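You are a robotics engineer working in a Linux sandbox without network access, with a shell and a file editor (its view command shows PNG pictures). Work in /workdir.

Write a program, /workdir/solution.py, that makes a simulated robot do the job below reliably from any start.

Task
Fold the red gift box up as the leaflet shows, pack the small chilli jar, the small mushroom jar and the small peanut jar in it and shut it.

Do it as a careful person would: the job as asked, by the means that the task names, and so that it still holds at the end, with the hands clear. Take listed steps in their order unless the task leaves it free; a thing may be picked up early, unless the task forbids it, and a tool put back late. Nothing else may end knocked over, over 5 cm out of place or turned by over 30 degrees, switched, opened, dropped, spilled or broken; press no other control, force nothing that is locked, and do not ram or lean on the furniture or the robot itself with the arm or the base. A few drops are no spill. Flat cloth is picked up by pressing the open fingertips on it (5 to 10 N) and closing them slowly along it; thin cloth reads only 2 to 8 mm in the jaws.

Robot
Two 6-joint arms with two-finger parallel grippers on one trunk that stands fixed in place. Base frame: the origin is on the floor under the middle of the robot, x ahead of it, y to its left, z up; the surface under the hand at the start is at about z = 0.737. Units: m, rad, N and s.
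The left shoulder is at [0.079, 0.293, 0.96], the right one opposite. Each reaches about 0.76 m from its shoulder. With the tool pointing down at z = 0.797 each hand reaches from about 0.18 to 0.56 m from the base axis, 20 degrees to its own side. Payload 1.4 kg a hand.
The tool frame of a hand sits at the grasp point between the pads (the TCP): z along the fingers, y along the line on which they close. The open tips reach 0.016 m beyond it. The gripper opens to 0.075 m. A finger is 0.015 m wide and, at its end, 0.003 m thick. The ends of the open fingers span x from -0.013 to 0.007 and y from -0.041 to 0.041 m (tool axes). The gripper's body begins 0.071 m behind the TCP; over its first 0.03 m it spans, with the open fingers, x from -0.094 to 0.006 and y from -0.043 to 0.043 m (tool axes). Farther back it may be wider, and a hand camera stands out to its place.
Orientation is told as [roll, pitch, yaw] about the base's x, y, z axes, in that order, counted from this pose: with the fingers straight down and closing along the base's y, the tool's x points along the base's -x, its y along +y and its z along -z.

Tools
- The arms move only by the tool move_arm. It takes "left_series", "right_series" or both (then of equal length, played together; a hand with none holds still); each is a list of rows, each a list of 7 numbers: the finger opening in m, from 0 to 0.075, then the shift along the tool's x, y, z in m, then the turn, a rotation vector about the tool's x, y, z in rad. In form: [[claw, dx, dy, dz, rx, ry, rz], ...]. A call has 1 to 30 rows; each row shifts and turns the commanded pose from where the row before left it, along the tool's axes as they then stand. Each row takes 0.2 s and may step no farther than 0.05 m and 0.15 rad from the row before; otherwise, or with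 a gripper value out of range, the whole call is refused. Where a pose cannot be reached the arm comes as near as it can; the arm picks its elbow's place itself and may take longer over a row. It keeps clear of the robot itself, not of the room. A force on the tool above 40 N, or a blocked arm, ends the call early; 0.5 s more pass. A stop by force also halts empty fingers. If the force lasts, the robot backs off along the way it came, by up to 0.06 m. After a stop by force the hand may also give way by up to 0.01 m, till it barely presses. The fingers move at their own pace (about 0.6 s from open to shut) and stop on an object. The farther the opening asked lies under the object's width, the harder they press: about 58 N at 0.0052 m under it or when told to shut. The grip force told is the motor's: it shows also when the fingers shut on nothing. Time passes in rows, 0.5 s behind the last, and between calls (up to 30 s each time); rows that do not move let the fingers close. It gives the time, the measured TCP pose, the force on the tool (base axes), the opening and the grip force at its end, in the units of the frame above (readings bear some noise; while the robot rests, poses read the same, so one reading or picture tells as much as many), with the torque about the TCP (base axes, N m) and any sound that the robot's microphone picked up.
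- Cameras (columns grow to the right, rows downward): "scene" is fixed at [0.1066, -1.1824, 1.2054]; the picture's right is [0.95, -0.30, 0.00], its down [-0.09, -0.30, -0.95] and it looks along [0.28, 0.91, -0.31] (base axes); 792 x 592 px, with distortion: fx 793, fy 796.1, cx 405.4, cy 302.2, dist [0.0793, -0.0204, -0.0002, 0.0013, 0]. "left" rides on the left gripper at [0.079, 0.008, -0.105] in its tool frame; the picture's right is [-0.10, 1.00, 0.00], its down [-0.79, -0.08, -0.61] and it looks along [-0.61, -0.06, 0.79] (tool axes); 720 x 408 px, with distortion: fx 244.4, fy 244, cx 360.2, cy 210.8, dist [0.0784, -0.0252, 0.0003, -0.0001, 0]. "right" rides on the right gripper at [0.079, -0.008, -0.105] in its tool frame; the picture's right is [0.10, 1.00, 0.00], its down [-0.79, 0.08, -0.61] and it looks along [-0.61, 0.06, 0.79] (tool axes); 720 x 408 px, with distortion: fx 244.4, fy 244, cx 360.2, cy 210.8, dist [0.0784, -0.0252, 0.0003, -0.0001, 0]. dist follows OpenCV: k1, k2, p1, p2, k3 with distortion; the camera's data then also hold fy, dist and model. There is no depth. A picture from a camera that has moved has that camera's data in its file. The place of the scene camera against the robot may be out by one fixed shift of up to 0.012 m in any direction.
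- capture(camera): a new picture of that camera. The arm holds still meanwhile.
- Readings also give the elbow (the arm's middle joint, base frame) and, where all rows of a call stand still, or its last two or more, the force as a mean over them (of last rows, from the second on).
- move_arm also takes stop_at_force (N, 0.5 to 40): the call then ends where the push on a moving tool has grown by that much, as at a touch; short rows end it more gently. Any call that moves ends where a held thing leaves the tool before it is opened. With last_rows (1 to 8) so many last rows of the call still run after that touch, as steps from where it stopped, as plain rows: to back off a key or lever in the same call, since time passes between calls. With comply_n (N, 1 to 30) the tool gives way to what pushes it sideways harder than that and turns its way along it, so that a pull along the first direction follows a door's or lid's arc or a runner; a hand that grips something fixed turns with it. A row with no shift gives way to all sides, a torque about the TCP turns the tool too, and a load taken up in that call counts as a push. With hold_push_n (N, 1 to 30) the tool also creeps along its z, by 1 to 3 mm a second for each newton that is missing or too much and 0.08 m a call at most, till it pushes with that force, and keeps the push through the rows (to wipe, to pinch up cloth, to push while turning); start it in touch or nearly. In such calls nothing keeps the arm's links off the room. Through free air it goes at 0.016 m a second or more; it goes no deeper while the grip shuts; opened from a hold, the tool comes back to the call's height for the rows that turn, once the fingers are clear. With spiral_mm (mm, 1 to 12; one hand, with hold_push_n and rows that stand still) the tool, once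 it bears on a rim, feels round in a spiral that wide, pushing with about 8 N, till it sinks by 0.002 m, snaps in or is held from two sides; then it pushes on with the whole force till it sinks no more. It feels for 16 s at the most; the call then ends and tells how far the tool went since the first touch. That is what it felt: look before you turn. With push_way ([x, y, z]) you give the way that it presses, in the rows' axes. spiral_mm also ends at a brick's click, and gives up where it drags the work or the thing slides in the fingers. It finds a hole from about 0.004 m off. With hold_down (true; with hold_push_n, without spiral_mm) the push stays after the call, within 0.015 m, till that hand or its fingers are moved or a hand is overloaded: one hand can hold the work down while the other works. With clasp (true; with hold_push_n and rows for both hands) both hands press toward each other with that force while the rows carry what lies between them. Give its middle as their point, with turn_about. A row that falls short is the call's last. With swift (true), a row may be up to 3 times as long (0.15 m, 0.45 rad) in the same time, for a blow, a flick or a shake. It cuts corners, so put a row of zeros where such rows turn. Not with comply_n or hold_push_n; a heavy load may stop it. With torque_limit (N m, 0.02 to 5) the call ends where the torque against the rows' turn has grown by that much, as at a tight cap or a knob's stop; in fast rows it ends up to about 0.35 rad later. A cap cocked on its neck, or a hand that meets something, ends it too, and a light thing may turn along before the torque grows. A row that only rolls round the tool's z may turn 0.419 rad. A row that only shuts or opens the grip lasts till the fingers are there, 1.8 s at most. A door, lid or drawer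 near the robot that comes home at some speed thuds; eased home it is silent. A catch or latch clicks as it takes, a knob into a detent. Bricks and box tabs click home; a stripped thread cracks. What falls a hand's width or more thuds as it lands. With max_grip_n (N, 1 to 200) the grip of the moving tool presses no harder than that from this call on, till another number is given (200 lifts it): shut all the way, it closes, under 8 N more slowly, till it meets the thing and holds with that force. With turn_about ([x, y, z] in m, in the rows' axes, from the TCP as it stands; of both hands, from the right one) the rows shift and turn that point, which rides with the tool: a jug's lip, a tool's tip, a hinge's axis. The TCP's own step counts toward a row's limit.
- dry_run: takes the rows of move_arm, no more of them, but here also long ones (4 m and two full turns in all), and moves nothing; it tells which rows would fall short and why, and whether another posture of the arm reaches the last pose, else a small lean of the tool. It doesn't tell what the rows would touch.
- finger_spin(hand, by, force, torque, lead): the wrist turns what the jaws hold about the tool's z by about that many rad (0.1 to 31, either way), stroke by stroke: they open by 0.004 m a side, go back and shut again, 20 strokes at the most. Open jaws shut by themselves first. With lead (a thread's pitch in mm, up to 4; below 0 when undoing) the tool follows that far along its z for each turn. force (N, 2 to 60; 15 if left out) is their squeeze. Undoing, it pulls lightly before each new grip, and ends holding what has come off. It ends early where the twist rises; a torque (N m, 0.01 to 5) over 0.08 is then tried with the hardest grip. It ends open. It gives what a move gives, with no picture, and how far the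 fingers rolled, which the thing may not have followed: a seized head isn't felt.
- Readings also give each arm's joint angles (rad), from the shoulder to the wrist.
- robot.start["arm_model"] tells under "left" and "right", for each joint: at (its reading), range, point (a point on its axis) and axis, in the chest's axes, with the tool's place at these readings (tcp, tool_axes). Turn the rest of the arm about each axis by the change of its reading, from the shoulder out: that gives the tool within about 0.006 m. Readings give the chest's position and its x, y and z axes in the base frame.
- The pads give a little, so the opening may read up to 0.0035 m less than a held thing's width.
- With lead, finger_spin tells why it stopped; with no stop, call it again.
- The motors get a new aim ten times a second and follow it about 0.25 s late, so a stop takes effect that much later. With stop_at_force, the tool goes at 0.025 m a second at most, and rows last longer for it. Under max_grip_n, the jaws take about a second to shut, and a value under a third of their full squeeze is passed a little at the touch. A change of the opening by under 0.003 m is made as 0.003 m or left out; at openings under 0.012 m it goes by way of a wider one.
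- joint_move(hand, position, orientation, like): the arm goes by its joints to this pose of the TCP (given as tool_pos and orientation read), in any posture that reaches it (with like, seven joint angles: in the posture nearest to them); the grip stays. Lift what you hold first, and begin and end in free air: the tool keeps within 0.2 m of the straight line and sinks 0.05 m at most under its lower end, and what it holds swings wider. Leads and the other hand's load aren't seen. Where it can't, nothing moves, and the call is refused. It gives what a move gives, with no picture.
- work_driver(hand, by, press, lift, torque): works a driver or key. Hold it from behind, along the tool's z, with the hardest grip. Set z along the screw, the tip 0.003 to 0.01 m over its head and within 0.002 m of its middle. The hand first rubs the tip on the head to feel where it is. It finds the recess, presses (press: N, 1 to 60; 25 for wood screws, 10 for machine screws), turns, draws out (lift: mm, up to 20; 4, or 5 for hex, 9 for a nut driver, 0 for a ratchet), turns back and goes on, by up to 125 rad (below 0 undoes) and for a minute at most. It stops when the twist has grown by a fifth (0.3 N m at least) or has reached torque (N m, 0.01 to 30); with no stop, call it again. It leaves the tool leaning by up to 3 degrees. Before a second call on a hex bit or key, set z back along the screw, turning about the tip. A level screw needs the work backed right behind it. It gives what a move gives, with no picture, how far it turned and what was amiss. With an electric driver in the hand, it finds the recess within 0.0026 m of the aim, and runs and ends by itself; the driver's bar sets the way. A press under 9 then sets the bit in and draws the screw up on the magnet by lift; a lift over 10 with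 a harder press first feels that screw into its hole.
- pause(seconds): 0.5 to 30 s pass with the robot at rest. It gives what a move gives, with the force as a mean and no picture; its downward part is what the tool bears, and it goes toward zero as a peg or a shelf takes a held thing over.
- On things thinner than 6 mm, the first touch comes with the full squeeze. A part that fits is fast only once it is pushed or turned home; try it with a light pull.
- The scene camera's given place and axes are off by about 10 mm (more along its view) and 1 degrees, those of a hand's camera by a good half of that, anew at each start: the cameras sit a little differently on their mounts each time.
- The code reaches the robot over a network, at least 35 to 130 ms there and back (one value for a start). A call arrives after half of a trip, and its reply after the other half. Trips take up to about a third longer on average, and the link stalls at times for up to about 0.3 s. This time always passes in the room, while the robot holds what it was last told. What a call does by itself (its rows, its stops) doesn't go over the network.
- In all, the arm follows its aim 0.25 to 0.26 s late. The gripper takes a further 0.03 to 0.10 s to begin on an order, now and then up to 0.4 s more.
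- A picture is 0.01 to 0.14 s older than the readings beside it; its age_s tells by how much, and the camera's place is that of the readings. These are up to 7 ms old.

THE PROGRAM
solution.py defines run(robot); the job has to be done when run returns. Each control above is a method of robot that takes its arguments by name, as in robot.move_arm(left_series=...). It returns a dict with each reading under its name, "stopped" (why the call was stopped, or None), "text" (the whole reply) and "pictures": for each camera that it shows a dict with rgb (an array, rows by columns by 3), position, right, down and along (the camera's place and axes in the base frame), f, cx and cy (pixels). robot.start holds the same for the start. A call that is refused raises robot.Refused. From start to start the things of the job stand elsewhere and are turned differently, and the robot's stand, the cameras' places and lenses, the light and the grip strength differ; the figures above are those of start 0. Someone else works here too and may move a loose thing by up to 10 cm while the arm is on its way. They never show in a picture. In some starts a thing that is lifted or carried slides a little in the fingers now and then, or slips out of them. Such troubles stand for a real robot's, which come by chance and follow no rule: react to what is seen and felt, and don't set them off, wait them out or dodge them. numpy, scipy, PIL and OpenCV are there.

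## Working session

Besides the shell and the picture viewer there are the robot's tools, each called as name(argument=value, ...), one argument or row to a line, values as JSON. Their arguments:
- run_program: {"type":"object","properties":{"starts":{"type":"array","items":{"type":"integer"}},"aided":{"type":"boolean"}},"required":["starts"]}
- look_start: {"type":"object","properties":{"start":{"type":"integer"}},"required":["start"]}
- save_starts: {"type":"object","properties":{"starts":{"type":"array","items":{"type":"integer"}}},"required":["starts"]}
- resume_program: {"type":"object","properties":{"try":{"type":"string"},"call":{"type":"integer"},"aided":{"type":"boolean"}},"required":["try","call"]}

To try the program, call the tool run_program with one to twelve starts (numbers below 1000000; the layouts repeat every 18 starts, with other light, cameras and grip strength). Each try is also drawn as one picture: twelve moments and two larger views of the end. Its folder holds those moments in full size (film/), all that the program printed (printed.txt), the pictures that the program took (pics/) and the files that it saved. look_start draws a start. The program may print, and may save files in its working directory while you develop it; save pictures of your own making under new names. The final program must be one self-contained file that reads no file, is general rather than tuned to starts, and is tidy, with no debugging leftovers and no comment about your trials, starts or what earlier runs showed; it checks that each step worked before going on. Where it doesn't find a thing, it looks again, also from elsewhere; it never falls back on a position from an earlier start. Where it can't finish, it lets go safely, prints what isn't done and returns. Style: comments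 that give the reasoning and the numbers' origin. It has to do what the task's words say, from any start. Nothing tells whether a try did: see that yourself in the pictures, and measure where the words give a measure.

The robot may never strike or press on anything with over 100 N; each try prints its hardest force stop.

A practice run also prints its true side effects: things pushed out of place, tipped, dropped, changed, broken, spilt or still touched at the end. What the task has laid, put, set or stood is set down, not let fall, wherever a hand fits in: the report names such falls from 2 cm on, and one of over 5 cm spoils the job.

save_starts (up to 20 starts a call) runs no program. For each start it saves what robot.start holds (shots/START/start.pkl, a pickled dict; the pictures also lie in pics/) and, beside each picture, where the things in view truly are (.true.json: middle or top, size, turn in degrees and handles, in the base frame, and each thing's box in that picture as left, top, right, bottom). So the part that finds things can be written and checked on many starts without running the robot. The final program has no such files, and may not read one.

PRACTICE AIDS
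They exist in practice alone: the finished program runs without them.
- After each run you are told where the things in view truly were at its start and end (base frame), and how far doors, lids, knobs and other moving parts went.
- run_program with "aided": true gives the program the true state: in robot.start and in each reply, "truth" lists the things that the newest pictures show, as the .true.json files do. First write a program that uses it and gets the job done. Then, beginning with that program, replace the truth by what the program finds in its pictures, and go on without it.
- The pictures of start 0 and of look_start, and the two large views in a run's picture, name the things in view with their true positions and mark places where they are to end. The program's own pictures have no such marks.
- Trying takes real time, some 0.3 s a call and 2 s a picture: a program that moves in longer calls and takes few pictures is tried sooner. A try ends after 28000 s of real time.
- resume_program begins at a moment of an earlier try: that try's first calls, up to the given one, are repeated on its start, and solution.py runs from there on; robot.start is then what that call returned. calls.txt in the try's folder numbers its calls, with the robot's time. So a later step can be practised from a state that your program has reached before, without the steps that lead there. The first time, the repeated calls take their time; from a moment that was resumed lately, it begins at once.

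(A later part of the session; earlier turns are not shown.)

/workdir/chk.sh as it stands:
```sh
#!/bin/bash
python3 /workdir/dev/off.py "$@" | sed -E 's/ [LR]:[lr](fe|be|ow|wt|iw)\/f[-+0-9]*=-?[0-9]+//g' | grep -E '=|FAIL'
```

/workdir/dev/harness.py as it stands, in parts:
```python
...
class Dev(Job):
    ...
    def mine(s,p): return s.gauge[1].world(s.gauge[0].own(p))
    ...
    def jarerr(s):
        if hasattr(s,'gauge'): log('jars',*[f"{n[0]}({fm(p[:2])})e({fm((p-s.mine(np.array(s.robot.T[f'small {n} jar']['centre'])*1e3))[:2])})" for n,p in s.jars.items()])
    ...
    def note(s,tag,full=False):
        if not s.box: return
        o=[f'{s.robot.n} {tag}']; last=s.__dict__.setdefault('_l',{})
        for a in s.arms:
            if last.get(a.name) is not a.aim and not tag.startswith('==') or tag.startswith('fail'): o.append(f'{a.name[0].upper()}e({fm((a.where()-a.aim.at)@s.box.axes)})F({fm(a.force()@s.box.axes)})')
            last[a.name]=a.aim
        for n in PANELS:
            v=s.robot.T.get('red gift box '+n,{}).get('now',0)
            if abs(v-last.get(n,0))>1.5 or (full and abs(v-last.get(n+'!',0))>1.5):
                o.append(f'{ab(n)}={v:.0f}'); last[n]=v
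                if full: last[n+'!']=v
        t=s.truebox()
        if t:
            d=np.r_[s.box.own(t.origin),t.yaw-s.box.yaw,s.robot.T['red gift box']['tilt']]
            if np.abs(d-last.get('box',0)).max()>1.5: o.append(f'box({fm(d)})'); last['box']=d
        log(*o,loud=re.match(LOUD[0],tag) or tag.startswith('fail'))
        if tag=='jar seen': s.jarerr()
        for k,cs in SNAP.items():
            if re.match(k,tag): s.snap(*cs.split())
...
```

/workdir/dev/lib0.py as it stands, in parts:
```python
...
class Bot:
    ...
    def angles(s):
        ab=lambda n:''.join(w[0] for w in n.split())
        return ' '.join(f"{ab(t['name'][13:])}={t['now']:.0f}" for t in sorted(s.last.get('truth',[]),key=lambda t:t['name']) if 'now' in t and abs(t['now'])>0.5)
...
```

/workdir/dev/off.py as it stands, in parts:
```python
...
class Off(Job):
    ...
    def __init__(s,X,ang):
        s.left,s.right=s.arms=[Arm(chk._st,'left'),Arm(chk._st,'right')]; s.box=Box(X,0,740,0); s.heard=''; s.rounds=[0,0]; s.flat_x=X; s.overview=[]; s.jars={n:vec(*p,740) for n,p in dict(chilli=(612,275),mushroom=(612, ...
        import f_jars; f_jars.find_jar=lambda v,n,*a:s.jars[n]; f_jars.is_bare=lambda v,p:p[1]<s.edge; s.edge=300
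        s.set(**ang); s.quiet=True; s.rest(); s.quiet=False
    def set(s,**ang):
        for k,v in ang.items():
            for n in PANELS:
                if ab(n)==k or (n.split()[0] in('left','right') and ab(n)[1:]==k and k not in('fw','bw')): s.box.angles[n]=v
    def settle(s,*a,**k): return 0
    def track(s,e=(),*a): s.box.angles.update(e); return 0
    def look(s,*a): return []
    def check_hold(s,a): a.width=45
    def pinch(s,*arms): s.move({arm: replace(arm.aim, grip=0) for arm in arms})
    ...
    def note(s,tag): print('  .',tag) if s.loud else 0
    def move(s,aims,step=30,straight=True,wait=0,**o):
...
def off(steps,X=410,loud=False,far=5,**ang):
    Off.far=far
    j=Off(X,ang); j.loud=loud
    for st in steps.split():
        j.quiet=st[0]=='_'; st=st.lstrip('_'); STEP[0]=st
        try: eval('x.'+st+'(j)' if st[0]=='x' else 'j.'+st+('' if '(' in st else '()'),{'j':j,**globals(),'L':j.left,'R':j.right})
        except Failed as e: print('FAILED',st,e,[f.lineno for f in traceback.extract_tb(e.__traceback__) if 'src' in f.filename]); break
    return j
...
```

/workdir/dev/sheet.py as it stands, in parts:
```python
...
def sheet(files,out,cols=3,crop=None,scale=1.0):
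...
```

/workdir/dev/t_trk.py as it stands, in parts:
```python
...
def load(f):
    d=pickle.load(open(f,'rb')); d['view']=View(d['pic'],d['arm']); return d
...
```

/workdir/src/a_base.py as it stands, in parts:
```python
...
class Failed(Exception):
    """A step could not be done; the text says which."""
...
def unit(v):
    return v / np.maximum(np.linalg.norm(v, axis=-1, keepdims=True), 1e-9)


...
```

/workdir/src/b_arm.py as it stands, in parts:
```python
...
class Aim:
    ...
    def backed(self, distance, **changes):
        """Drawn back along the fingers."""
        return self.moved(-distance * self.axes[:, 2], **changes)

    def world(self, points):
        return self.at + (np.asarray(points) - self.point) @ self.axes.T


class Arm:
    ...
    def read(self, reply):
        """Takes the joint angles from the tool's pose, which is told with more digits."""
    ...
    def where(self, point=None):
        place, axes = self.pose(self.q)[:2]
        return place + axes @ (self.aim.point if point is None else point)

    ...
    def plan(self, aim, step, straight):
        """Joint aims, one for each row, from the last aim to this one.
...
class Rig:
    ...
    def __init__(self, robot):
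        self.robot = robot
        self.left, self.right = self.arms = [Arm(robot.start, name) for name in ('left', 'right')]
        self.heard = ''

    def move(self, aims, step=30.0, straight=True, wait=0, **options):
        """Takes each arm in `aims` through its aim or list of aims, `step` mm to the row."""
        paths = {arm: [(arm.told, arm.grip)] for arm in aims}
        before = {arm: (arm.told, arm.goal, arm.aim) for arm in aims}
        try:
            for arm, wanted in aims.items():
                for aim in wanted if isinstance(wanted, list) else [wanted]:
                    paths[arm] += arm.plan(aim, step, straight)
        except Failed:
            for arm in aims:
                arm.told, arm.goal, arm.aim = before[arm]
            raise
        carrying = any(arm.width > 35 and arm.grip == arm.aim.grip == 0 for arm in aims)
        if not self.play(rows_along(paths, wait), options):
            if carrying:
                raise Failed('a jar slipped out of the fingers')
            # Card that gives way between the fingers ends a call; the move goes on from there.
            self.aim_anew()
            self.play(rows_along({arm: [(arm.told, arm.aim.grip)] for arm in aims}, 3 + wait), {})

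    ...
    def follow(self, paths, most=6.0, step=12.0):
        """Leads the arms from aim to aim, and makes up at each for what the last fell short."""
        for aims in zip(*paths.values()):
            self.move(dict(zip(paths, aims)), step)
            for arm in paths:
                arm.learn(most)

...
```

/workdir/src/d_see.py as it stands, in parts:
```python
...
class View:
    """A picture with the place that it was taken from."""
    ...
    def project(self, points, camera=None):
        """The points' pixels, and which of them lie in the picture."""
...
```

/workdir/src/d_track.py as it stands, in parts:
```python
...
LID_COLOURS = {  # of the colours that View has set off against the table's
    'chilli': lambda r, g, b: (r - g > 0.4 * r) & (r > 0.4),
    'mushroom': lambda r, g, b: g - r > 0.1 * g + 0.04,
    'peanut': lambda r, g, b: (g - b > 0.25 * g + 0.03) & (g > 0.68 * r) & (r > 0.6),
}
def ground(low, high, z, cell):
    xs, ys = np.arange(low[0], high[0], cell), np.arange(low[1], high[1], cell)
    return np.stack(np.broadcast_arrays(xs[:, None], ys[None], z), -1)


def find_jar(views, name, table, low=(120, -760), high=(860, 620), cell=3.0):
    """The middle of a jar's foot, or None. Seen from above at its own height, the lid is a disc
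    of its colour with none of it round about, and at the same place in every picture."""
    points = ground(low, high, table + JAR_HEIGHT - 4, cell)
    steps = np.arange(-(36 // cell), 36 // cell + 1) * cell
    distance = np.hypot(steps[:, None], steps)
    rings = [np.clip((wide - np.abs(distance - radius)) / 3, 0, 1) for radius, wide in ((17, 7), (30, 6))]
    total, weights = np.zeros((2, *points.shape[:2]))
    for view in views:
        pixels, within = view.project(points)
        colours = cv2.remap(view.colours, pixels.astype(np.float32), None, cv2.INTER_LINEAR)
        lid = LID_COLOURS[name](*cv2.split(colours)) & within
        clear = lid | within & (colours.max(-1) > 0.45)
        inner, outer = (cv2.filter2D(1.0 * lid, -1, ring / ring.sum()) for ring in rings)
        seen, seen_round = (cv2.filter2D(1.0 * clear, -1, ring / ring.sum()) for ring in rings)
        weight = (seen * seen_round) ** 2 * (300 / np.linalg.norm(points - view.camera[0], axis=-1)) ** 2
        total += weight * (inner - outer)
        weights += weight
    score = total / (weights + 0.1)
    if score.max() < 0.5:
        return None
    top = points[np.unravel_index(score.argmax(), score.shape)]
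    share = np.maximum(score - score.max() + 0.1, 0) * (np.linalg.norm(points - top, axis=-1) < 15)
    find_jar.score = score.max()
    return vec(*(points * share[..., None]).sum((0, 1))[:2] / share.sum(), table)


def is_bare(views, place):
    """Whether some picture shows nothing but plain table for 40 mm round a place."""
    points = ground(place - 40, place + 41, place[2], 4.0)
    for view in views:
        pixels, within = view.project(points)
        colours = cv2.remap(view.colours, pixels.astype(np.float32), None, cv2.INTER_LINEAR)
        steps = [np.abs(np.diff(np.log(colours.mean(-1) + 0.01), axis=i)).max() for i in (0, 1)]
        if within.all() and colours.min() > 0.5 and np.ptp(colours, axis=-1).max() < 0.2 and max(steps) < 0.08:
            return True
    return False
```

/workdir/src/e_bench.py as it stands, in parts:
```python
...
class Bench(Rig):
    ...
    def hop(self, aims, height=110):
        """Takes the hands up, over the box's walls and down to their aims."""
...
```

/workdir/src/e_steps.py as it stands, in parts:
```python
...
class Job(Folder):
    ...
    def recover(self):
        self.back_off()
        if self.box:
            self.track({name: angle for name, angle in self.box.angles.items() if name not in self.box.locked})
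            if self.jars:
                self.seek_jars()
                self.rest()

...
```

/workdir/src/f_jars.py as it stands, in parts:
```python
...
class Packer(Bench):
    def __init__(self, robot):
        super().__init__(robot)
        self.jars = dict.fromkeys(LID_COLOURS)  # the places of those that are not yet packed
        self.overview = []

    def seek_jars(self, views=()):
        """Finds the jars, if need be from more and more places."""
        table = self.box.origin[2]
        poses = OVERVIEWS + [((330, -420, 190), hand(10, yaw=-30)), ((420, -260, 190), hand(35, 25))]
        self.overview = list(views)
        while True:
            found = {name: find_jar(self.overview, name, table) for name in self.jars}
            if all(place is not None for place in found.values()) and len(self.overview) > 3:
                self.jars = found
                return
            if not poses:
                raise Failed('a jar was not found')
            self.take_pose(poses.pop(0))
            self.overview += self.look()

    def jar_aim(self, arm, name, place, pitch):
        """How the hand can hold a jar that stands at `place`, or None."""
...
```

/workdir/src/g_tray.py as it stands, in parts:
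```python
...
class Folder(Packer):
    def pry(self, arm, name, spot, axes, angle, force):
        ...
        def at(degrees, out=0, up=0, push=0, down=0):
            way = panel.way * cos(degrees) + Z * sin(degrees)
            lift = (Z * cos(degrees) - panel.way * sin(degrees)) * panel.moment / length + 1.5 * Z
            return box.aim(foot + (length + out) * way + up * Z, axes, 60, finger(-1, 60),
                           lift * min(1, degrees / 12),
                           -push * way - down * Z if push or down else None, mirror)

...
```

```bash
cd /workdir && head -12 runs/078_start12/log.txt && ls runs/078_start12 | head -30 && cat dev/v.py && python3 dev/v.py 078_start12 'c018*' 1 1.0
```

```text
15 survey 10 1.4 Le(-2,-3,4)F(0,-0,0) Re(-5,-11,-0)F(-0,0,1)
gauge [-9.  -2.2  2.2] -0.6
jars c(492,298)e(0,1) m(654,226)e(-0,2) p(433,-360)e(-0,-1)
15 == move the jars aside t=20/12
18 fail the peanut jar is no longer where it was clear_table:114 park:104 pick:72 Le(-2,-3,4)F(0,-0,0) Re(0,1,2)F(1,-0,-1)
27 track (399,4,-4) e(-2.0,2.0,0.2) fw=4/0 bw=-1 l=0 f=-2 lfe=4/-0 lbe=-4/0 low=7/0! lwt=-6/0! liw=-12/0! llw=-4 rfe=-1/-0 row=3/0 rwt=-4/0 riw=-2/0 rlw=1 1.6s
jars c(492,298)e(-1,1) m(653,226)e(-1,1) p(431,-360)e(-1,0)
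34 == move the jars aside t=49/38 box(2,-2,0,-0,0)
37 fail the peanut jar is no longer where it was clear_table:114 park:104 pick:72 Le(1,-1,0)F(-0,1,1) Re(-1,0,2)F(1,-0,-1)
45 track (399,3,-4) e(-1.5,1.0,0.0) fw=2/0 bw=-1 l=0 f=-2 lfe=4/-0 lbe=-4/0 low=-5/0! lwt=6/0! liw=9/0! llw=-4 rfe=-1/-0 rbe=-1/0 row=-3/0 riw=8/0! rlw=2 1.7s
jars c(492,298)e(-1,2) m(654,227)e(-1,2) p(432,-360)e(-1,-0)
52 == move the jars aside t=73/56
c002_left_find-box-and-jars.pkl
c003_right_find-box-and-jars.pkl
c005_left_find-box-and-jars.pkl
c006_right_find-box-and-jars.pkl
c008_left_find-box-and-jars.pkl
c009_right_find-box-and-jars.pkl
c011_left_find-box-and-jars.pkl
c012_right_find-box-and-jars.pkl
c014_left_find-box-and-jars.pkl
c015_right_find-box-and-jars.pkl
c018_right_move-jars-aside.pkl
c019_scene_move-jars-aside.pkl
c026_left_move-jars-aside.pkl
c027_right_move-jars-aside.pkl
c029_left_move-jars-aside.pkl
c030_right_move-jars-aside.pkl
c032_left_move-jars-aside.pkl
c033_right_move-jars-aside.pkl
c037_right_move-jars-aside.pkl
c038_scene_move-jars-aside.pkl
c044_left_move-jars-aside.pkl
c045_right_move-jars-aside.pkl
c047_left_move-jars-aside.pkl
c048_right_move-jars-aside.pkl
c050_left_move-jars-aside.pkl
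c051_right_move-jars-aside.pkl
c055_right_move-jars-aside.pkl
c056_scene_move-jars-aside.pkl
calls.txt
film
# v.py RUN|l glob cols scale [x0 y0 x1 y1]
import sys,glob; sys.path.insert(0,'/workdir/dev')
from harness import *
a=sys.argv
d=sorted(glob.glob('/workdir/runs/*'))[-1] if a[1]=='l' else glob.glob(f'/workdir/runs/{a[1]}*')[0]
ims=[]
for f in sorted(sum([glob.glob(d+'/c'+g+'.pkl') for g in a[2].split(',')],[])):
    im=pickle.load(open(f,'rb'))['pic']['rgb'][...,::-1].copy(); s=float(a[4])
    if len(a)>8: x0,y0,x1,y1=map(int,a[5:9]); im=im[y0:y1,x0:x1]
    im=cv2.resize(im,None,fx=s,fy=s,interpolation=cv2.INTER_CUBIC if s>1 else cv2.INTER_AREA)
    cv2.putText(im,f.split('/')[-1][1:6],(3,14),0,0.5,(255,0,0),1); ims.append(im)
common.sheet(ims,'/workdir/out/a.png',cols=int(a[3]))Traceback (most recent call last):
  File "/workdir/dev/v.py", line 12, in <module>
    common.sheet(ims,'/workdir/out/a.png',cols=int(a[3]))
    ~~~~~~~~~~~~^^^^^^^^^^^^^^^^^^^^^^^^^^^^^^^^^^^^^^^^^
  File "/workdir/dev/sheet.py", line 11, in sheet
    h=max(i.shape[0] for i in ims);w=max(i.shape[1] for i in ims)
ValueError: max() iterable argument is empty
```

View /workdir/out/a.png

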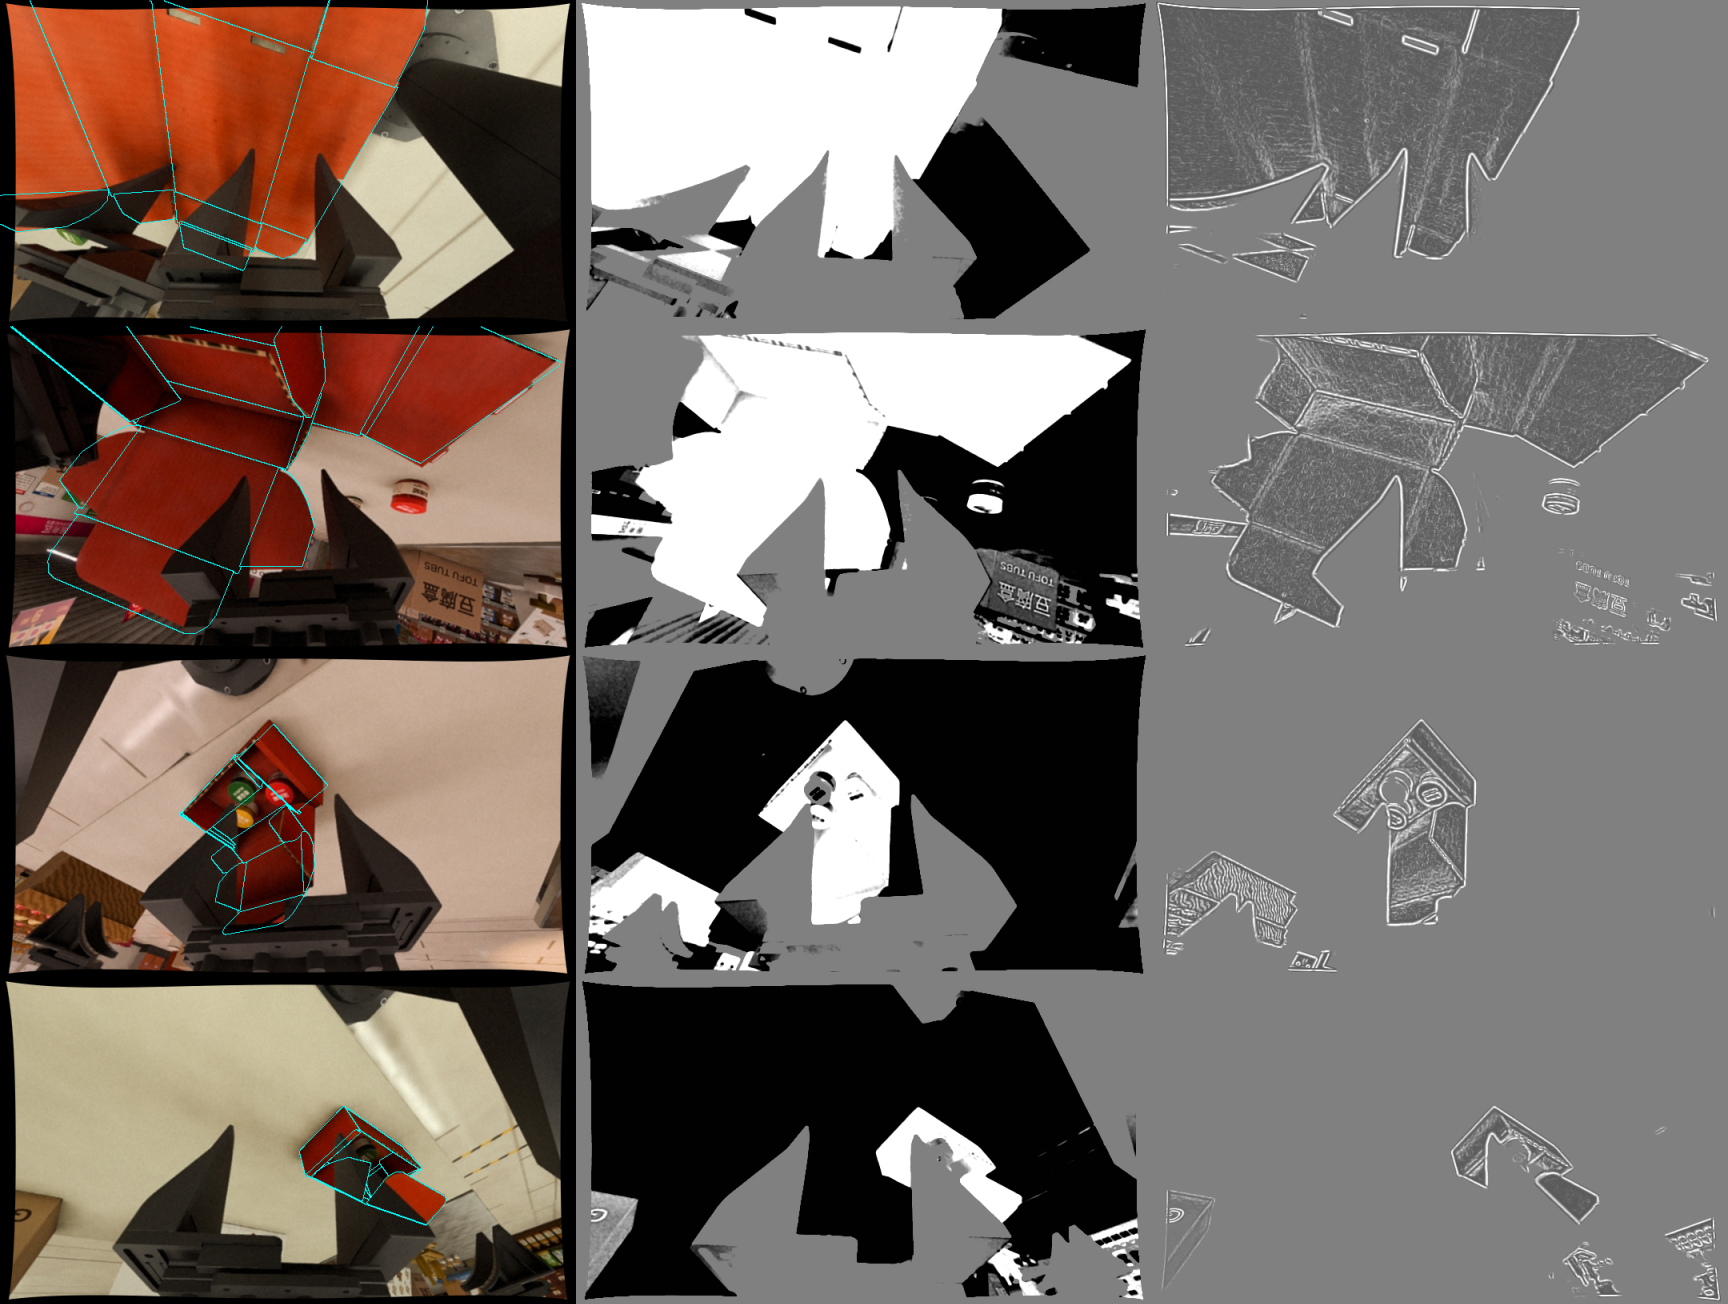

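```bash
cd /workdir && cat > dev/t_j2.py <<'E'
import sys,glob; sys.path.insert(0,'/workdir/dev')
from harness import *
def ld(f):
    d=pickle.load(open(f,'rb')); v=View(d['pic'],d['arm']); return d,v
if __name__=='__main__':
    ims=[]
    for pat,name in (('078_start12/c018*','peanut'),('078_start5/c018*','chilli'),('078_start0/c018*','mushroom'),('078_start0/c033*','chilli')):
        d,v=ld(glob.glob('/workdir/runs/'+pat)[0]); tab=d['box'].origin[2]; c=np.array(d['T'][f'small {name} jar']['centre'])*1e3
        pts=ground(c-70,c+70,tab+35,0.5); px,w=v.project(pts); col=cv2.remap(v.colours,px.astype(np.float32),None,cv2.INTER_LINEAR)
        m=LID_COLOURS[name](*cv2.split(col))
        ims.append(np.hstack([cv2.resize(v.rgb[...,::-1],None,fx=280/408,fy=280/408),np.clip(col[...,::-1]*170,0,255).astype(np.uint8),np.dstack([m*255,(col.max(-1)>.45)*128,m*255]).astype(np.uint8)]))
    common.sheet(ims,'/workdir/out/a.png',cols=1)
E
python3 dev/t_j2.py
```

```text
(no output)
```

View /workdir/out/a.png

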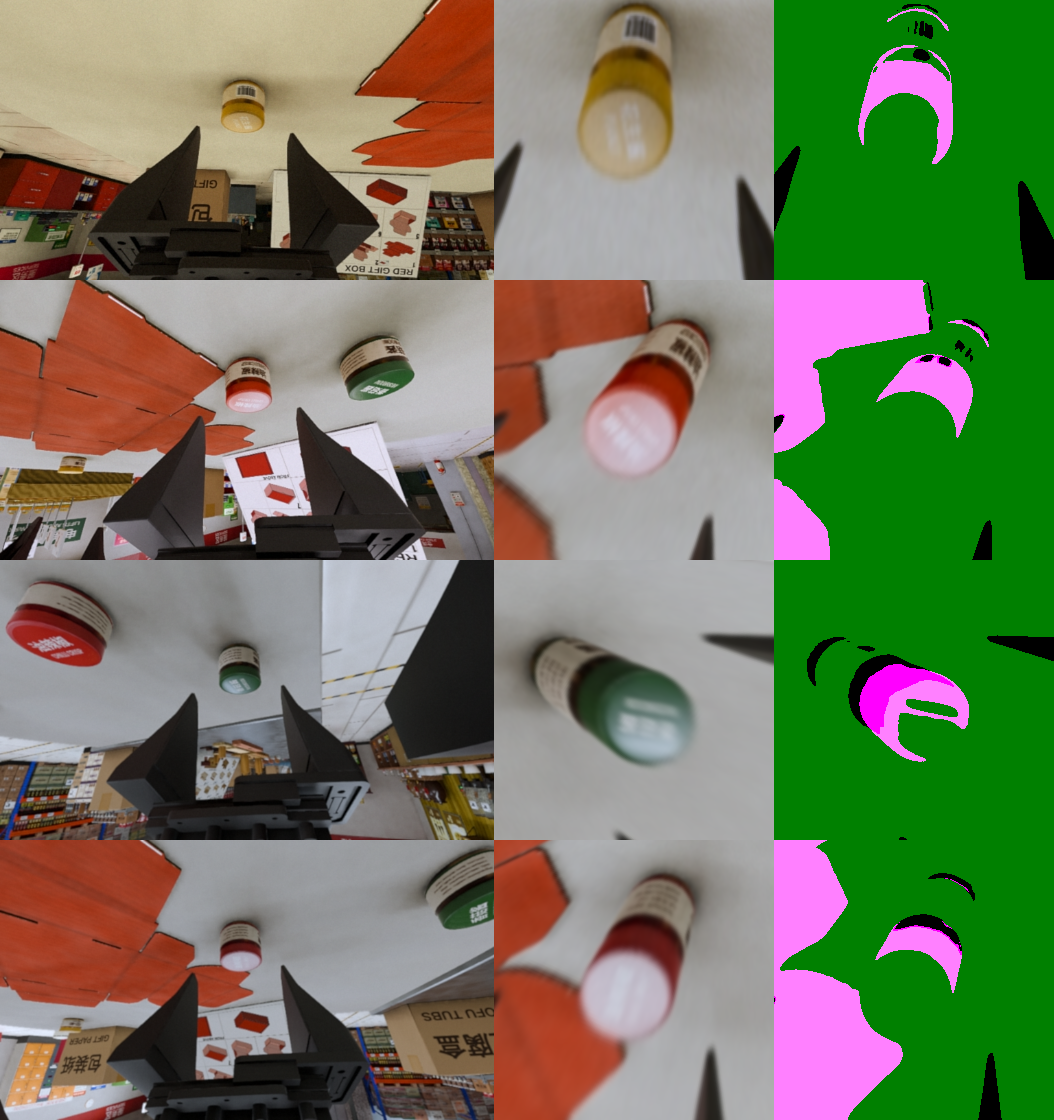

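```bash
cd /workdir && python3 - <<'E'
p='src/d_track.py'; s=open(p).read()
a=s.index('def find_jar'); b=s.index('def is_bare')
s=s[:a]+'''def find_jar(views, name, table, low=(120, -760), high=(860, 620), cell=3.0):
    """The middle of a jar's foot, or None. In every picture, a ring inside the lid must show the
    lid's colour and a ring round the label must not. The rings count most on the camera's side,
    since the lamps' glare can whiten the top of the lid but not its skirt."""
    offsets = ground((-33, -33), (34, 34), 0, cell)[..., :2]
    total = weights = 0
    for view in views:
        shares, seen = [], 1
        for radius, height in ((20, 30), (28, 18)):
            points = ground(low, high, table + height, cell)
            pixels, within = view.project(points)
            colours = cv2.remap(view.colours, pixels.astype(np.float32), None, cv2.INTER_LINEAR)
            lid = LID_COLOURS[name](*cv2.split(colours)) & within
            masks = np.dstack([lid, lid | within & (colours.max(-1) > 0.35)]).astype(np.float32)
            ring = np.clip(1.6 - np.abs(np.linalg.norm(offsets, axis=-1) - radius) / 2.5, 0, 1)
            kernels = np.dstack([unit(offsets), np.ones(ring.shape)]) * (ring / ring.sum())[..., None]
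            toward = unit((view.camera[0] - points) * (1, 1, 0)) + Z
            means = sum(cv2.filter2D(masks, -1, kernels[..., i]) * toward[..., i, None] for i in range(3))
            shares.append(means[..., 0])
            seen = seen * means[..., 1]
        weight = (seen * 300 / np.linalg.norm(points - view.camera[0], axis=-1)) ** 2
        total, weights = total + weight * (shares[0] - shares[1]), weights + weight
    score = total / (weights + 0.1)
    find_jar.score = score
    if score.max() < 0.55:
        return None
    top = points[np.unravel_index(score.argmax(), score.shape)]
    share = np.maximum(score - score.max() + 0.1, 0) * (np.linalg.norm(points - top, axis=-1) < 20)
    return vec(*(points * share[..., None]).sum((0, 1))[:2] / share.sum(), table)


'''+s[b:]
open(p,'w').write(s)
E
cat > dev/t_j3.py <<'E'
from t_j2 import *
for run in sorted(sum([glob.glob('/workdir/runs/%s*'%r) for r in sys.argv[1:]],[])):
    ss=sorted(glob.glob(run+'/s*.pkl'),key=lambda f:int(f.split('/s')[-1][:-4])); S=pickle.load(open(ss[1],'rb')); g=S['gauge']; mine=lambda p:g[1].world(g[0].own(np.array(p)*1e3)); tab=S['box'].origin[2]; T=S['saved'][1]; o=[run[-11:]]
    for vs in (S['overview'],S['overview'][:4]):
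      for n in LID_COLOURS:
        t0=time.time(); p=find_jar(vs,n,tab); sc=find_jar.score; c=mine(T[f'small {n} jar']['centre']); far=np.linalg.norm((ground((120,-760),(860,620),0,3.)-c)[...,:2],axis=-1)>45
        o.append(f"{n[0]} {sc[~far].max():.2f}/{sc[far].max():.2f}({'' if p is None else fm((p-c)[:2])})")
      o.append('|')
    for f in sorted(glob.glob(run+'/c*[t]_move*')+glob.glob(run+'/c*[t]_pack*')):
        d,v=ld(f); a=d['arm']
        if a.aim.at[2]>tab+110: continue
        n=min(LID_COLOURS,key=lambda n:np.linalg.norm(mine(d['T'][f'small {n} jar']['centre'])-a.aim.backed(-60).at)); c=mine(d['T'][f'small {n} jar']['centre'])
        p=find_jar([v],n,tab,c-75,c+75,1.5); u=unit((c-v.camera[0])*(1,1,0)); o.append(f"{n[0]} {find_jar.score.max():.2f}({'' if p is None else fm([(p-c)@u,(p-c)@np.cross(Z,u)])})")
    print(*o)
E
cd dev; time python3 t_j3.py 078
```

```text
/078_start0 c 0.91/0.84(3,-0) m 0.79/0.07(5,3) p 0.83/0.67(1,-4) | c 0.84/0.80(5,-1) m 0.84/0.00(5,3) p 0.79/0.67(1,-3) | m 0.84(12,-4) c 0.81(51,-38) c 0.82(51,-37) c 0.82(52,-36)
078_start12 c 0.89/0.81(3,2) m 0.70/0.02(9,1) p 0.79/0.41(2,-2) | c 0.88/0.71(3,1) m 0.71/0.01(9,1) p 0.86/0.38(2,-1) | p 0.83(6,-1) p 0.83(6,-1) p 0.82(6,-2)
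/078_start5 c 0.84/0.83(2,0) m 0.81/0.00(5,3) p 0.81/0.59(2,-3) | c 0.79/0.80(304,3) m 0.82/0.00(6,0) p 0.83/0.59(2,-2) | c 0.92(100,-27) c 0.92(100,-28) c 0.91(100,-28)
real	0m15.411s
user	0m15.299s
sys	0m0.306s
```

```bash
cd /workdir && python3 - <<'E'
p='src/d_track.py'; s=open(p).read()
a=s.index('def find_jar'); b=s.index('def is_bare')
s=s[:a]+'''# Half rings round a jar: radius, height, 1 if on the camera's side, and what the lid's colour
# counts there. The lamps' glare can whiten the top of the lid, but not its skirt.
JAR_RINGS = [(20, 32, 1, 0.7), (19, 39, -1, 0.3), (27, 18, 1, -0.6), (27, 39, -1, -0.6)]


def find_jar(views, name, table, low=(120, -760), high=(860, 620), cell=3.0):
    """The middle of the foot of the jar whose lid fits best in all pictures, or None."""
    offsets = ground((-33, -33), (34, 34), 0, cell)[..., :2]
    total = weights = 0
    for view in views:
        score, seen = 0, 1
        for radius, height, side, worth in JAR_RINGS:
            points = ground(low, high, table + height, cell)
            pixels, within = view.project(points)
            colours = cv2.remap(view.colours, pixels.astype(np.float32), None, cv2.INTER_LINEAR)
            lid = LID_COLOURS[name](*cv2.split(colours)) & within
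            masks = np.dstack([lid, lid | within & (colours.max(-1) > 0.35)]).astype(np.float32)
            ring = np.clip(1.6 - np.abs(np.linalg.norm(offsets, axis=-1) - radius) / 2.5, 0, 1)
            kernels = np.dstack([unit(offsets), np.ones(ring.shape)]) * (ring / ring.sum())[..., None]
            toward = side * unit((view.camera[0] - points) * (1, 1, 0)) + Z
            means = sum(cv2.filter2D(masks, -1, kernels[..., i]) * toward[..., i, None] for i in range(3))
            score, seen = score + worth * means[..., 0], seen * means[..., 1]
        weight = seen * (300 / np.linalg.norm(points - view.camera[0], axis=-1)) ** 2
        total, weights = total + weight * score, weights + weight
    score = total / (weights + 0.1)
    find_jar.score = score
    if score.max() < 0.45:
        return None
    top = points[np.unravel_index(score.argmax(), score.shape)]
    share = np.maximum(score - score.max() + 0.1, 0) * (np.linalg.norm(points - top, axis=-1) < 20)
    return vec(*(points * share[..., None]).sum((0, 1))[:2] / share.sum(), table)


'''+s[b:]
open(p,'w').write(s)
E
cd dev; time python3 t_j3.py 078; cat t_jar.py
```

```text
/078_start0 c 0.90/0.39(1,0) m 0.75/0.05(3,3) p 0.78/0.35(-2,-2) | c 0.80/0.34(1,1) m 0.80/0.00(3,3) p 0.79/0.36(-2,-2) | m 0.67(6,-4) c 0.37() c 0.38() c 0.38()
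078_start12 c 0.89/0.36(0,2) m 0.59/0.00(4,1) p 0.76/0.28(0,-1) | c 0.87/0.33(-1,2) m 0.59/0.00(4,1) p 0.82/0.28(0,-1) | p 0.64(2,-1) p 0.64(2,-1) p 0.65(2,-1)
/078_start5 c 0.81/0.37(1,0) m 0.76/0.00(1,2) p 0.78/0.30(0,-0) | c 0.78/0.32(2,0) m 0.74/0.00(3,1) p 0.80/0.31(0,-0) | c 0.52(-2,0) c 0.52(-2,-1) c 0.53(-2,-0)
import sys,glob,pickle,time; sys.path[:0]=['/workdir/src','/workdir/dev']
from d_track import *
import common
np.set_printoptions(suppress=True,precision=1,linewidth=200)
for i in range(18):
    st=common.start(i); T=common.truth(i); z=common.boxpose(T)[3]*1e3; o=[]
    for h in('left','right'):
        v=View(st['pictures'][h],Arm(st,h))
        for n in LID_COLOURS:
            c=np.array(T[f'small {n} jar']['centre'])*1e3; p=find_jar([v],n,z)
            o.append(h[0]+n[0]+':'+('   -    ' if p is None else '%3d/%.2f'%(np.linalg.norm((p-c)[:2]),find_jar.score)))
    print(i,*o)
real	0m28.418s
user	0m27.741s
sys	0m0.661s
```

```bash
cd /workdir && python3 - <<'E'
p='src/d_track.py'; s=open(p).read()
s=s.replace('''def find_jar(views, name, table, low=(120, -760), high=(860, 620), cell=3.0):
    """The middle of the foot of the jar whose lid fits best in all pictures, or None."""
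''','''def find_jar(views, name, table, low=(120, -760), high=(860, 620), least=0.48):
    """The middle of the foot of the jar whose lid fits best in all pictures, or None. A jar
    scores 0.6 to 0.9, a corner of the red blank up to 0.4."""
    cell = 3.0
''').replace("if score.max() < 0.45:","if score.max() < least:")
open(p,'w').write(s)
p='src/f_jars.py'; s=open(p).read()
a=s.index("        table = self.box.origin[2]\n        for _ in range(3):"); b=s.index('    def check_hold')
s=s[:a]+'''        place = self.jars[name]
        aim = self.jar_aim(arm, name, place, pitch)
        self.hop({arm: aim.backed(60)}, 90)
        # Someone may have moved it while the hand was on its way. If a new search finds it at the
        # same place, it was only hard to see from here.
        seen = find_jar(self.look(arm), name, place[2], place - 21, place + 22, 0.25)
        self.note('jar seen %s' % (seen if seen is None else seen - place))
        if (seen is None or np.linalg.norm(seen - place) > 12) and np.linalg.norm(place - self.doubted) > 5:
            self.doubted = place
            raise Failed(f'the {name} jar is no longer where it was')
        self.follow({arm: [aim.backed(35), aim]})
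        self.settle(arm, within=2.5, tries=2)
        self.move({arm: replace(aim, grip=0)}, wait=3)
        self.note('jar %.1f' % arm.width)
        self.check_hold(arm)
        return arm.where()[2] - place[2]

'''+s[b:]
s=s.replace("        self.overview = []\n","        self.overview = []\n        self.doubted = np.zeros(3)\n",1)
open(p,'w').write(s)
p='src/b_arm.py'; s=open(p).read()
s=s.replace("        self.heard = ''\n","        self.heard = ''\n        self.worked = set()  # the creases that a hand has been at\n",1)
s=s.replace("                    paths[arm] += arm.plan(aim, step, straight)\n","                    paths[arm] += arm.plan(aim, step, straight)\n                    self.worked |= set(aim.folds)\n",1)
open(p,'w').write(s)
p='src/g_tray.py'; s=open(p).read()
s=s.replace("-push * way - down * Z if push or down else None, mirror)","-push * way - down * Z if push or down else None, mirror, {name: degrees})")
open(p,'w').write(s)
p='src/e_steps.py'; s=open(p).read()
s=s.replace("self.track({name: angle for name, angle in self.box.angles.items() if name not in self.box.locked})","self.track({name: self.box.angles[name] for name in self.worked - self.box.locked})")
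open(p,'w').write(s)
p='dev/harness.py'; s=open(p).read()
s=s.replace("        if tag=='jar seen': s.jarerr()\n","")
open(p,'w').write(s)
p='dev/off.py'; s=open(p).read()
s=s.replace("s.heard=''; s.rounds","s.heard=''; s.doubted=np.zeros(3); s.worked=set(); s.rounds")
open(p,'w').write(s)
E
sed -i 's/p=find_jar(\[v\],n,tab,c-75,c+75,1.5)/p=find_jar([v],n,tab,c-21,c+22,.25)/' dev/t_j3.py; (cd dev; python3 t_j3.py 078_start0)
```

```text
/078_start0 c 0.90/0.39(1,0) m 0.75/0.05(3,3) p 0.78/0.35(-2,-2) | c 0.80/0.34(1,1) m 0.80/0.00(3,3) p 0.79/0.36(-2,-2) | m 0.54(5,-4) c 0.47(-16,9) c 0.47(-16,9) c 0.47(-16,8)
```

run_program(
  starts=[12,0,5],
  aided=true,
)

```text
start 12: the program ran to its end; ended at 530 s after 390 calls; force stops 1, the hardest at 40 N; side effects: none; picture: runs/079_start12/film.png
truly, at the start (base frame, m): red gift box middle [0.41, 0.004, 0.737], turned -94.0 degrees; small chilli jar middle [0.498, 0.3, 0.755], turned -107.0 degrees; red gift box inside top [0.413, 0.003, 0.738], turned -94.0 degrees; small mushroom jar middle [0.661, 0.23, 0.755], turned -100.0 degrees; small peanut jar middle [0.446, -0.357, 0.755], turned 10.0 degrees; red gift box right front ear middle [0.309, -0.118, 0.737], turned to -0.0 degrees (shut 90.0, open 0.0); red gift box left front ear middle [0.325, 0.137, 0.737], turned to -0.0 degrees (shut 90.0, open 0.0); red gift box front wall middle [0.316, 0.01, 0.737], turned to 0.0 degrees (shut 90.0, open 0.0); red gift box right outer wall middle [0.401, -0.132, 0.737], turned to 0.0 degrees (shut 90.0, open 0.0); red gift box left outer wall middle [0.418, 0.139, 0.737], turned to 0.0 degrees (shut 90.0, open 0.0); red gift box left wall top middle [0.421, 0.175, 0.737], turned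 to 0.0 degrees (shut 90.0, open 0.0); red gift box right wall top middle [0.399, -0.168, 0.737], turned to 0.0 degrees (shut 90.0, open 0.0); red gift box left inner wall middle [0.423, 0.21, 0.737], turned to 0.0 degrees (shut 90.0, open 0.0); red gift box right inner wall middle [0.396, -0.203, 0.737], turned to 0.0 degrees (shut 90.0, open 0.0); red gift box right back ear middle [0.494, -0.129, 0.737], turned to 0.0 degrees (shut 90.0, open 0.0); red gift box left back ear middle [0.51, 0.125, 0.737], turned to 0.0 degrees (shut 90.0, open 0.0)
truly, at the end (base frame, m): red gift box middle [0.38, 0.002, 0.737], turned -81.0 degrees; small chilli jar middle [0.544, 0.337, 0.755], turned -102.0 degrees; red gift box inside top [0.384, 0.003, 0.738], turned -81.0 degrees; small mushroom jar middle [0.661, 0.23, 0.755], turned -100.0 degrees; small peanut jar middle [0.482, -0.402, 0.755], turned 5.0 degrees; red gift box right inner wall middle [0.405, -0.149, 0.816], turned to 26.5 degrees (shut 90.0, open 0.0); red gift box left lid wing middle [0.473, 0.136, 0.851], turned to 0.1 degrees (shut 90.0, open 0.0); red gift box right wall top middle [0.405, -0.15, 0.781], turned to 28.8 degrees (shut 90.0, open 0.0); red gift box left inner wall middle [0.346, 0.207, 0.737], turned to 0.0 degrees (shut 90.0, open 0.0); red gift box left wall top middle [0.351, 0.172, 0.737], turned to 0.3 degrees (shut 90.0, open 0.0); red gift box right front ear middle [0.355, -0.104, 0.773], turned to 88.5 degrees (shut 90.0, open 0.0); red gift box left front ear middle [0.321, 0.1, 0.773], turned to 78.1 degrees (shut 90.0, open 0.0); red gift box left back ear middle [0.41, 0.111, 0.776], turned to 84.6 degrees (shut 90.0, open 0.0); red gift box right outer wall middle [0.401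, -0.124, 0.758], turned to 39.4 degrees (shut 90.0, open 0.0); red gift box left outer wall middle [0.357, 0.137, 0.737], turned to -0.0 degrees (shut 90.0, open 0.0); red gift box right lid wing middle [0.488, -0.079, 0.862], turned to 76.5 degrees (shut 90.0, open 0.0)
truly, parts that move: red gift box right front ear turns from 90 (shut) to 0 (open) degrees: -0 at the start, -0 to 172 on the way, 88.5 at the end; red gift box left front ear turns from 90 (shut) to 0 (open) degrees: -0 at the start, -4 to 172 on the way, 78.1 at the end; red gift box front wall turns from 90 (shut) to 0 (open) degrees: 0 at the start, 0 to 137.4 on the way, 91.5 at the end; red gift box right outer wall turns from 90 (shut) to 0 (open) degrees: 0 at the start, 0 to 90.6 on the way, 39.4 at the end; red gift box left outer wall turns from 90 (shut) to 0 (open) degrees: 0 at the start, 0 to 2 on the way, -0 at the end; red gift box left wall top turns from 90 (shut) to 0 (open) degrees: 0 at the start, -0.2 to 0.4 on the way, 0.3 at the end; red gift box right wall top turns from 90 (shut) to 0 (open) degrees: 0 at the start, -0.6 to 67.8 on the way, 28.8 at the end; red gift box left inner wall turns from 90 (shut) to 0 (open) degrees: 0 at the start, 0 to 0.2 on the way, 0 at the end
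Could not fold the right wall: a move ended early: stopped in row 3 (right hand): the force on the tool passed its limit at 40 N (the readings are from after the stop); the commanded pose is now the measured one. Trying again.
380 fail a move ended early: stopped in row 3 (right hand): the force on the tool passed its limit at 40 N (the readings are from after the stop); the commande right_side:324 fold_side:304 seat_side:293 move:247 Le(5,5,3)F(-9,4,-7) Re(37,19,57)F(22,11,-54) fw=92 bw=84 lfe=84 lbe=86 row=78 rwt=56 riw=44 rlw=76 box(17,5,0,8,1)
AttributeError("'float' object has no attribute 'max'") [('work', 192), ('recover', 112), ('recover', 178), ('seek_jars', 54), ('seek_jars', 30), ('find_jar', 162)]
389 fail Le(-1,-0,-3)F(0,1,2) Re(-1,-0,-1)F(0,-0,1) lfe=78 rbe=88 row=39 rwt=29 riw=26 box(0,0,0,0,0)

start 0: the program ran to its end; ended at 53 s after 43 calls; force stops 0; side effects: none; picture: runs/079_start0/film.png
truly, at the start (base frame, m): red gift box middle [0.347, -0.039, 0.739], turned -64.0 degrees; small chilli jar middle [0.377, 0.213, 0.757], turned 164.0 degrees; red gift box inside top [0.35, -0.037, 0.74], turned -64.0 degrees; small mushroom jar middle [0.298, 0.327, 0.757], turned -100.0 degrees; small peanut jar middle [0.558, -0.413, 0.757], turned -172.0 degrees; red gift box left back ear middle [0.375, 0.116, 0.739], turned to 0.0 degrees (shut 90.0, open 0.0); red gift box left inner wall middle [0.257, 0.148, 0.739], turned to 0.0 degrees (shut 90.0, open 0.0); red gift box left wall top middle [0.272, 0.116, 0.739], turned to 0.0 degrees (shut 90.0, open 0.0); red gift box left outer wall middle [0.288, 0.084, 0.739], turned to 0.0 degrees (shut 90.0, open 0.0); red gift box left lid wing middle [0.465, 0.147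, 0.739], turned to 0.0 degrees (shut 90.0, open 0.0); red gift box front wall middle [0.262, -0.079, 0.739], turned to 0.0 degrees (shut 90.0, open 0.0); red gift box right front ear middle [0.318, -0.194, 0.739], turned to -0.0 degrees (shut 90.0, open 0.0); red gift box right outer wall middle [0.405, -0.161, 0.739], turned to 0.0 degrees (shut 90.0, open 0.0); red gift box right wall top middle [0.421, -0.194, 0.739], turned to 0.0 degrees (shut 90.0, open 0.0); red gift box back wall middle [0.431, 0.002, 0.739], turned to -0.0 degrees (shut 90.0, open 0.0); red gift box right inner wall middle [0.436, -0.225, 0.739], turned to 0.0 degrees (shut 90.0, open 0.0)
truly, at the end (base frame, m): red gift box middle [0.347, -0.039, 0.739], turned -64.0 degrees; small chilli jar middle [0.377, 0.213, 0.757], turned 164.0 degrees; red gift box inside top [0.35, -0.037, 0.74], turned -64.0 degrees; small mushroom jar middle [0.378, 0.405, 0.757], turned -149.0 degrees; small peanut jar middle [0.558, -0.413, 0.757], turned -172.0 degrees; red gift box right front ear middle [0.318, -0.194, 0.739], turned to -0.0 degrees (shut 90.0, open 0.0); red gift box right wall top middle [0.421, -0.194, 0.739], turned to 0.0 degrees (shut 90.0, open 0.0); red gift box right inner wall middle [0.436, -0.225, 0.739], turned to 0.0 degrees (shut 90.0, open 0.0); red gift box right outer wall middle [0.405, -0.161, 0.739], turned to 0.0 degrees (shut 90.0, open 0.0); red gift box left inner wall middle [0.257, 0.148, 0.739], turned to 0.0 degrees (shut 90.0, open 0.0); red gift box left back ear middle [0.375, 0.116, 0.739], turned to 0.0 degrees (shut 90.0, open 0.0); red gift box left wall top middle [0.272, 0.116, 0.739], turned to 0.0 degrees (shut 90.0, open 0.0); red gift box left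 outer wall middle [0.288, 0.084, 0.739], turned to 0.0 degrees (shut 90.0, open 0.0); red gift box left lid wing middle [0.465, 0.147, 0.739], turned to 0.0 degrees (shut 90.0, open 0.0); red gift box front wall middle [0.262, -0.079, 0.739], turned to 0.0 degrees (shut 90.0, open 0.0); red gift box right back ear middle [0.485, -0.113, 0.739], turned to 0.0 degrees (shut 90.0, open 0.0)
truly, parts that move: red gift box left back ear turns from 90 (shut) to 0 (open) degrees: 0 at the start, 0 to 0 on the way, 0 at the end; red gift box left inner wall turns from 90 (shut) to 0 (open) degrees: 0 at the start, 0 to 0 on the way, 0 at the end; red gift box left wall top turns from 90 (shut) to 0 (open) degrees: 0 at the start, 0 to 0 on the way, 0 at the end; red gift box left outer wall turns from 90 (shut) to 0 (open) degrees: 0 at the start, 0 to 0 on the way, 0 at the end; red gift box left lid wing turns from 90 (shut) to 0 (open) degrees: 0 at the start, 0 to 0 on the way, 0 at the end; red gift box front wall turns from 90 (shut) to 0 (open) degrees: 0 at the start, 0 to 0 on the way, 0 at the end; red gift box right front ear turns from 90 (shut) to 0 (open) degrees: -0 at the start, -0 to -0 on the way, -0 at the end; red gift box right outer wall turns from 90 (shut) to 0 (open) degrees: 0 at the start, 0 to 0 on the way, 0 at the end
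Could not move the jars aside: the chilli jar is no longer where it was. Trying again.
33 fail the chilli jar is no longer where it was clear_table:112 park:102 pick:64 Le(-1,-0,2)F(1,-1,-2) Re(-4,-9,-1)F(-1,0,1)
AttributeError("'float' object has no attribute 'max'") [('work', 192), ('recover', 112), ('recover', 178), ('seek_jars', 54), ('seek_jars', 30), ('find_jar', 162)]
42 fail Le(-1,-0,-1)F(1,1,1) Re(-1,-1,1)F(0,1,-1)

start 5: the program ran to its end; ended at 50 s after 43 calls; force stops 0; side effects: none; picture: runs/079_start5/film.png
truly, at the start (base frame, m): red gift box middle [0.315, -0.113, 0.734], turned -82.0 degrees; small chilli jar middle [0.35, 0.149, 0.752], turned -139.0 degrees; red gift box inside top [0.319, -0.113, 0.735], turned -82.0 degrees; small mushroom jar middle [0.4, 0.254, 0.752], turned -143.0 degrees; small peanut jar middle [0.372, -0.415, 0.752], turned 155.0 degrees; red gift box left wall top middle [0.291, 0.057, 0.734], turned to 0.0 degrees (shut 90.0, open 0.0); red gift box left inner wall middle [0.286, 0.092, 0.734], turned to 0.0 degrees (shut 90.0, open 0.0); red gift box left outer wall middle [0.296, 0.021, 0.734], turned to 0.0 degrees (shut 90.0, open 0.0); red gift box left front ear middle [0.206, 0.0, 0.734], turned to -0.0 degrees (shut 90.0, open 0.0); red gift box left back ear middle [0.389, 0.026, 0.734], turned to 0.0 degrees (shut 90.0, open 0.0); red gift box right outer wall middle [0.334, -0.248, 0.734], turned to 0.0 degrees (shut 90.0, open 0.0); red gift box right wall top middle [0.339, -0.283, 0.734], turned to 0.0 degrees (shut 90.0, open 0.0); red gift box right back ear middle [0.425, -0.227, 0.734], turned to 0.0 degrees (shut 90.0, open 0.0); red gift box right front ear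 middle [0.241, -0.252, 0.734], turned to 0.0 degrees (shut 90.0, open 0.0); red gift box right inner wall middle [0.344, -0.318, 0.734], turned to 0.0 degrees (shut 90.0, open 0.0); red gift box back wall middle [0.408, -0.1, 0.734], turned to 0.0 degrees (shut 90.0, open 0.0)
truly, at the end (base frame, m): red gift box middle [0.315, -0.114, 0.734], turned -82.0 degrees; small chilli jar middle [0.386, 0.402, 0.752], turned -94.0 degrees; red gift box inside top [0.319, -0.114, 0.735], turned -82.0 degrees; small mushroom jar middle [0.4, 0.254, 0.752], turned -143.0 degrees; small peanut jar middle [0.372, -0.415, 0.752], turned 155.0 degrees; red gift box right outer wall middle [0.335, -0.249, 0.734], turned to -0.0 degrees (shut 90.0, open 0.0); red gift box right wall top middle [0.34, -0.284, 0.734], turned to 0.0 degrees (shut 90.0, open 0.0); red gift box right inner wall middle [0.345, -0.319, 0.734], turned to 0.0 degrees (shut 90.0, open 0.0); red gift box right front ear middle [0.242, -0.254, 0.734], turned to 0.0 degrees (shut 90.0, open 0.0); red gift box right back ear middle [0.425, -0.227, 0.734], turned to 0.0 degrees (shut 90.0, open 0.0); red gift box front wall middle [0.222, -0.128, 0.734], turned to 0.0 degrees (shut 90.0, open 0.0); red gift box left inner wall middle [0.285, 0.091, 0.734], turned to 0.0 degrees (shut 90.0, open 0.0); red gift box back wall middle [0.408, -0.101, 0.734], turned to -0.0 degrees (shut 90.0, open 0.0); red gift box left wall top middle [0.29, 0.056, 0.734], turned to -0.0 degrees (shut 90.0, open 0.0); red gift box right lid wing middle [0.517, -0.202, 0.734], turned to 0.0 degrees (shut 90.0, open 0.0); red gift box left back ear middle [0.388, 0.025, 0.734], turned to 0.0 degrees (shut 90.0, open 0.0)
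truly, parts that move: red gift box left wall top turns from 90 (shut) to 0 (open) degrees: 0 at the start, 0 to 0 on the way, -0 at the end; red gift box left inner wall turns from 90 (shut) to 0 (open) degrees: 0 at the start, 0 to 0 on the way, 0 at the end; red gift box left outer wall turns from 90 (shut) to 0 (open) degrees: 0 at the start, 0 to 0 on the way, -0 at the end; red gift box left front ear turns from 90 (shut) to 0 (open) degrees: -0 at the start, -0 to -0 on the way, -0 at the end; red gift box left back ear turns from 90 (shut) to 0 (open) degrees: 0 at the start, 0 to 0 on the way, 0 at the end; red gift box right outer wall turns from 90 (shut) to 0 (open) degrees: 0 at the start, 0 to 0 on the way, -0 at the end; red gift box right wall top turns from 90 (shut) to 0 (open) degrees: 0 at the start, 0 to 0 on the way, 0 at the end; red gift box right back ear turns from 90 (shut) to 0 (open) degrees: 0 at the start, 0 to 0 on the way, 0 at the end
Could not move the jars aside: the mushroom jar is no longer where it was. Trying again.
33 fail the mushroom jar is no longer where it was clear_table:112 park:102 pick:64 Le(0,-1,1)F(0,0,-1) Re(8,10,8)F(-1,0,1)
AttributeError("'float' object has no attribute 'max'") [('work', 192), ('recover', 112), ('recover', 178), ('seek_jars', 54), ('seek_jars', 30), ('find_jar', 162)]
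42 fail Le(-1,1,-1)F(0,0,1) Re(-1,0,-2)F(0,-1,1) box(2,1,0,-0,0)
```

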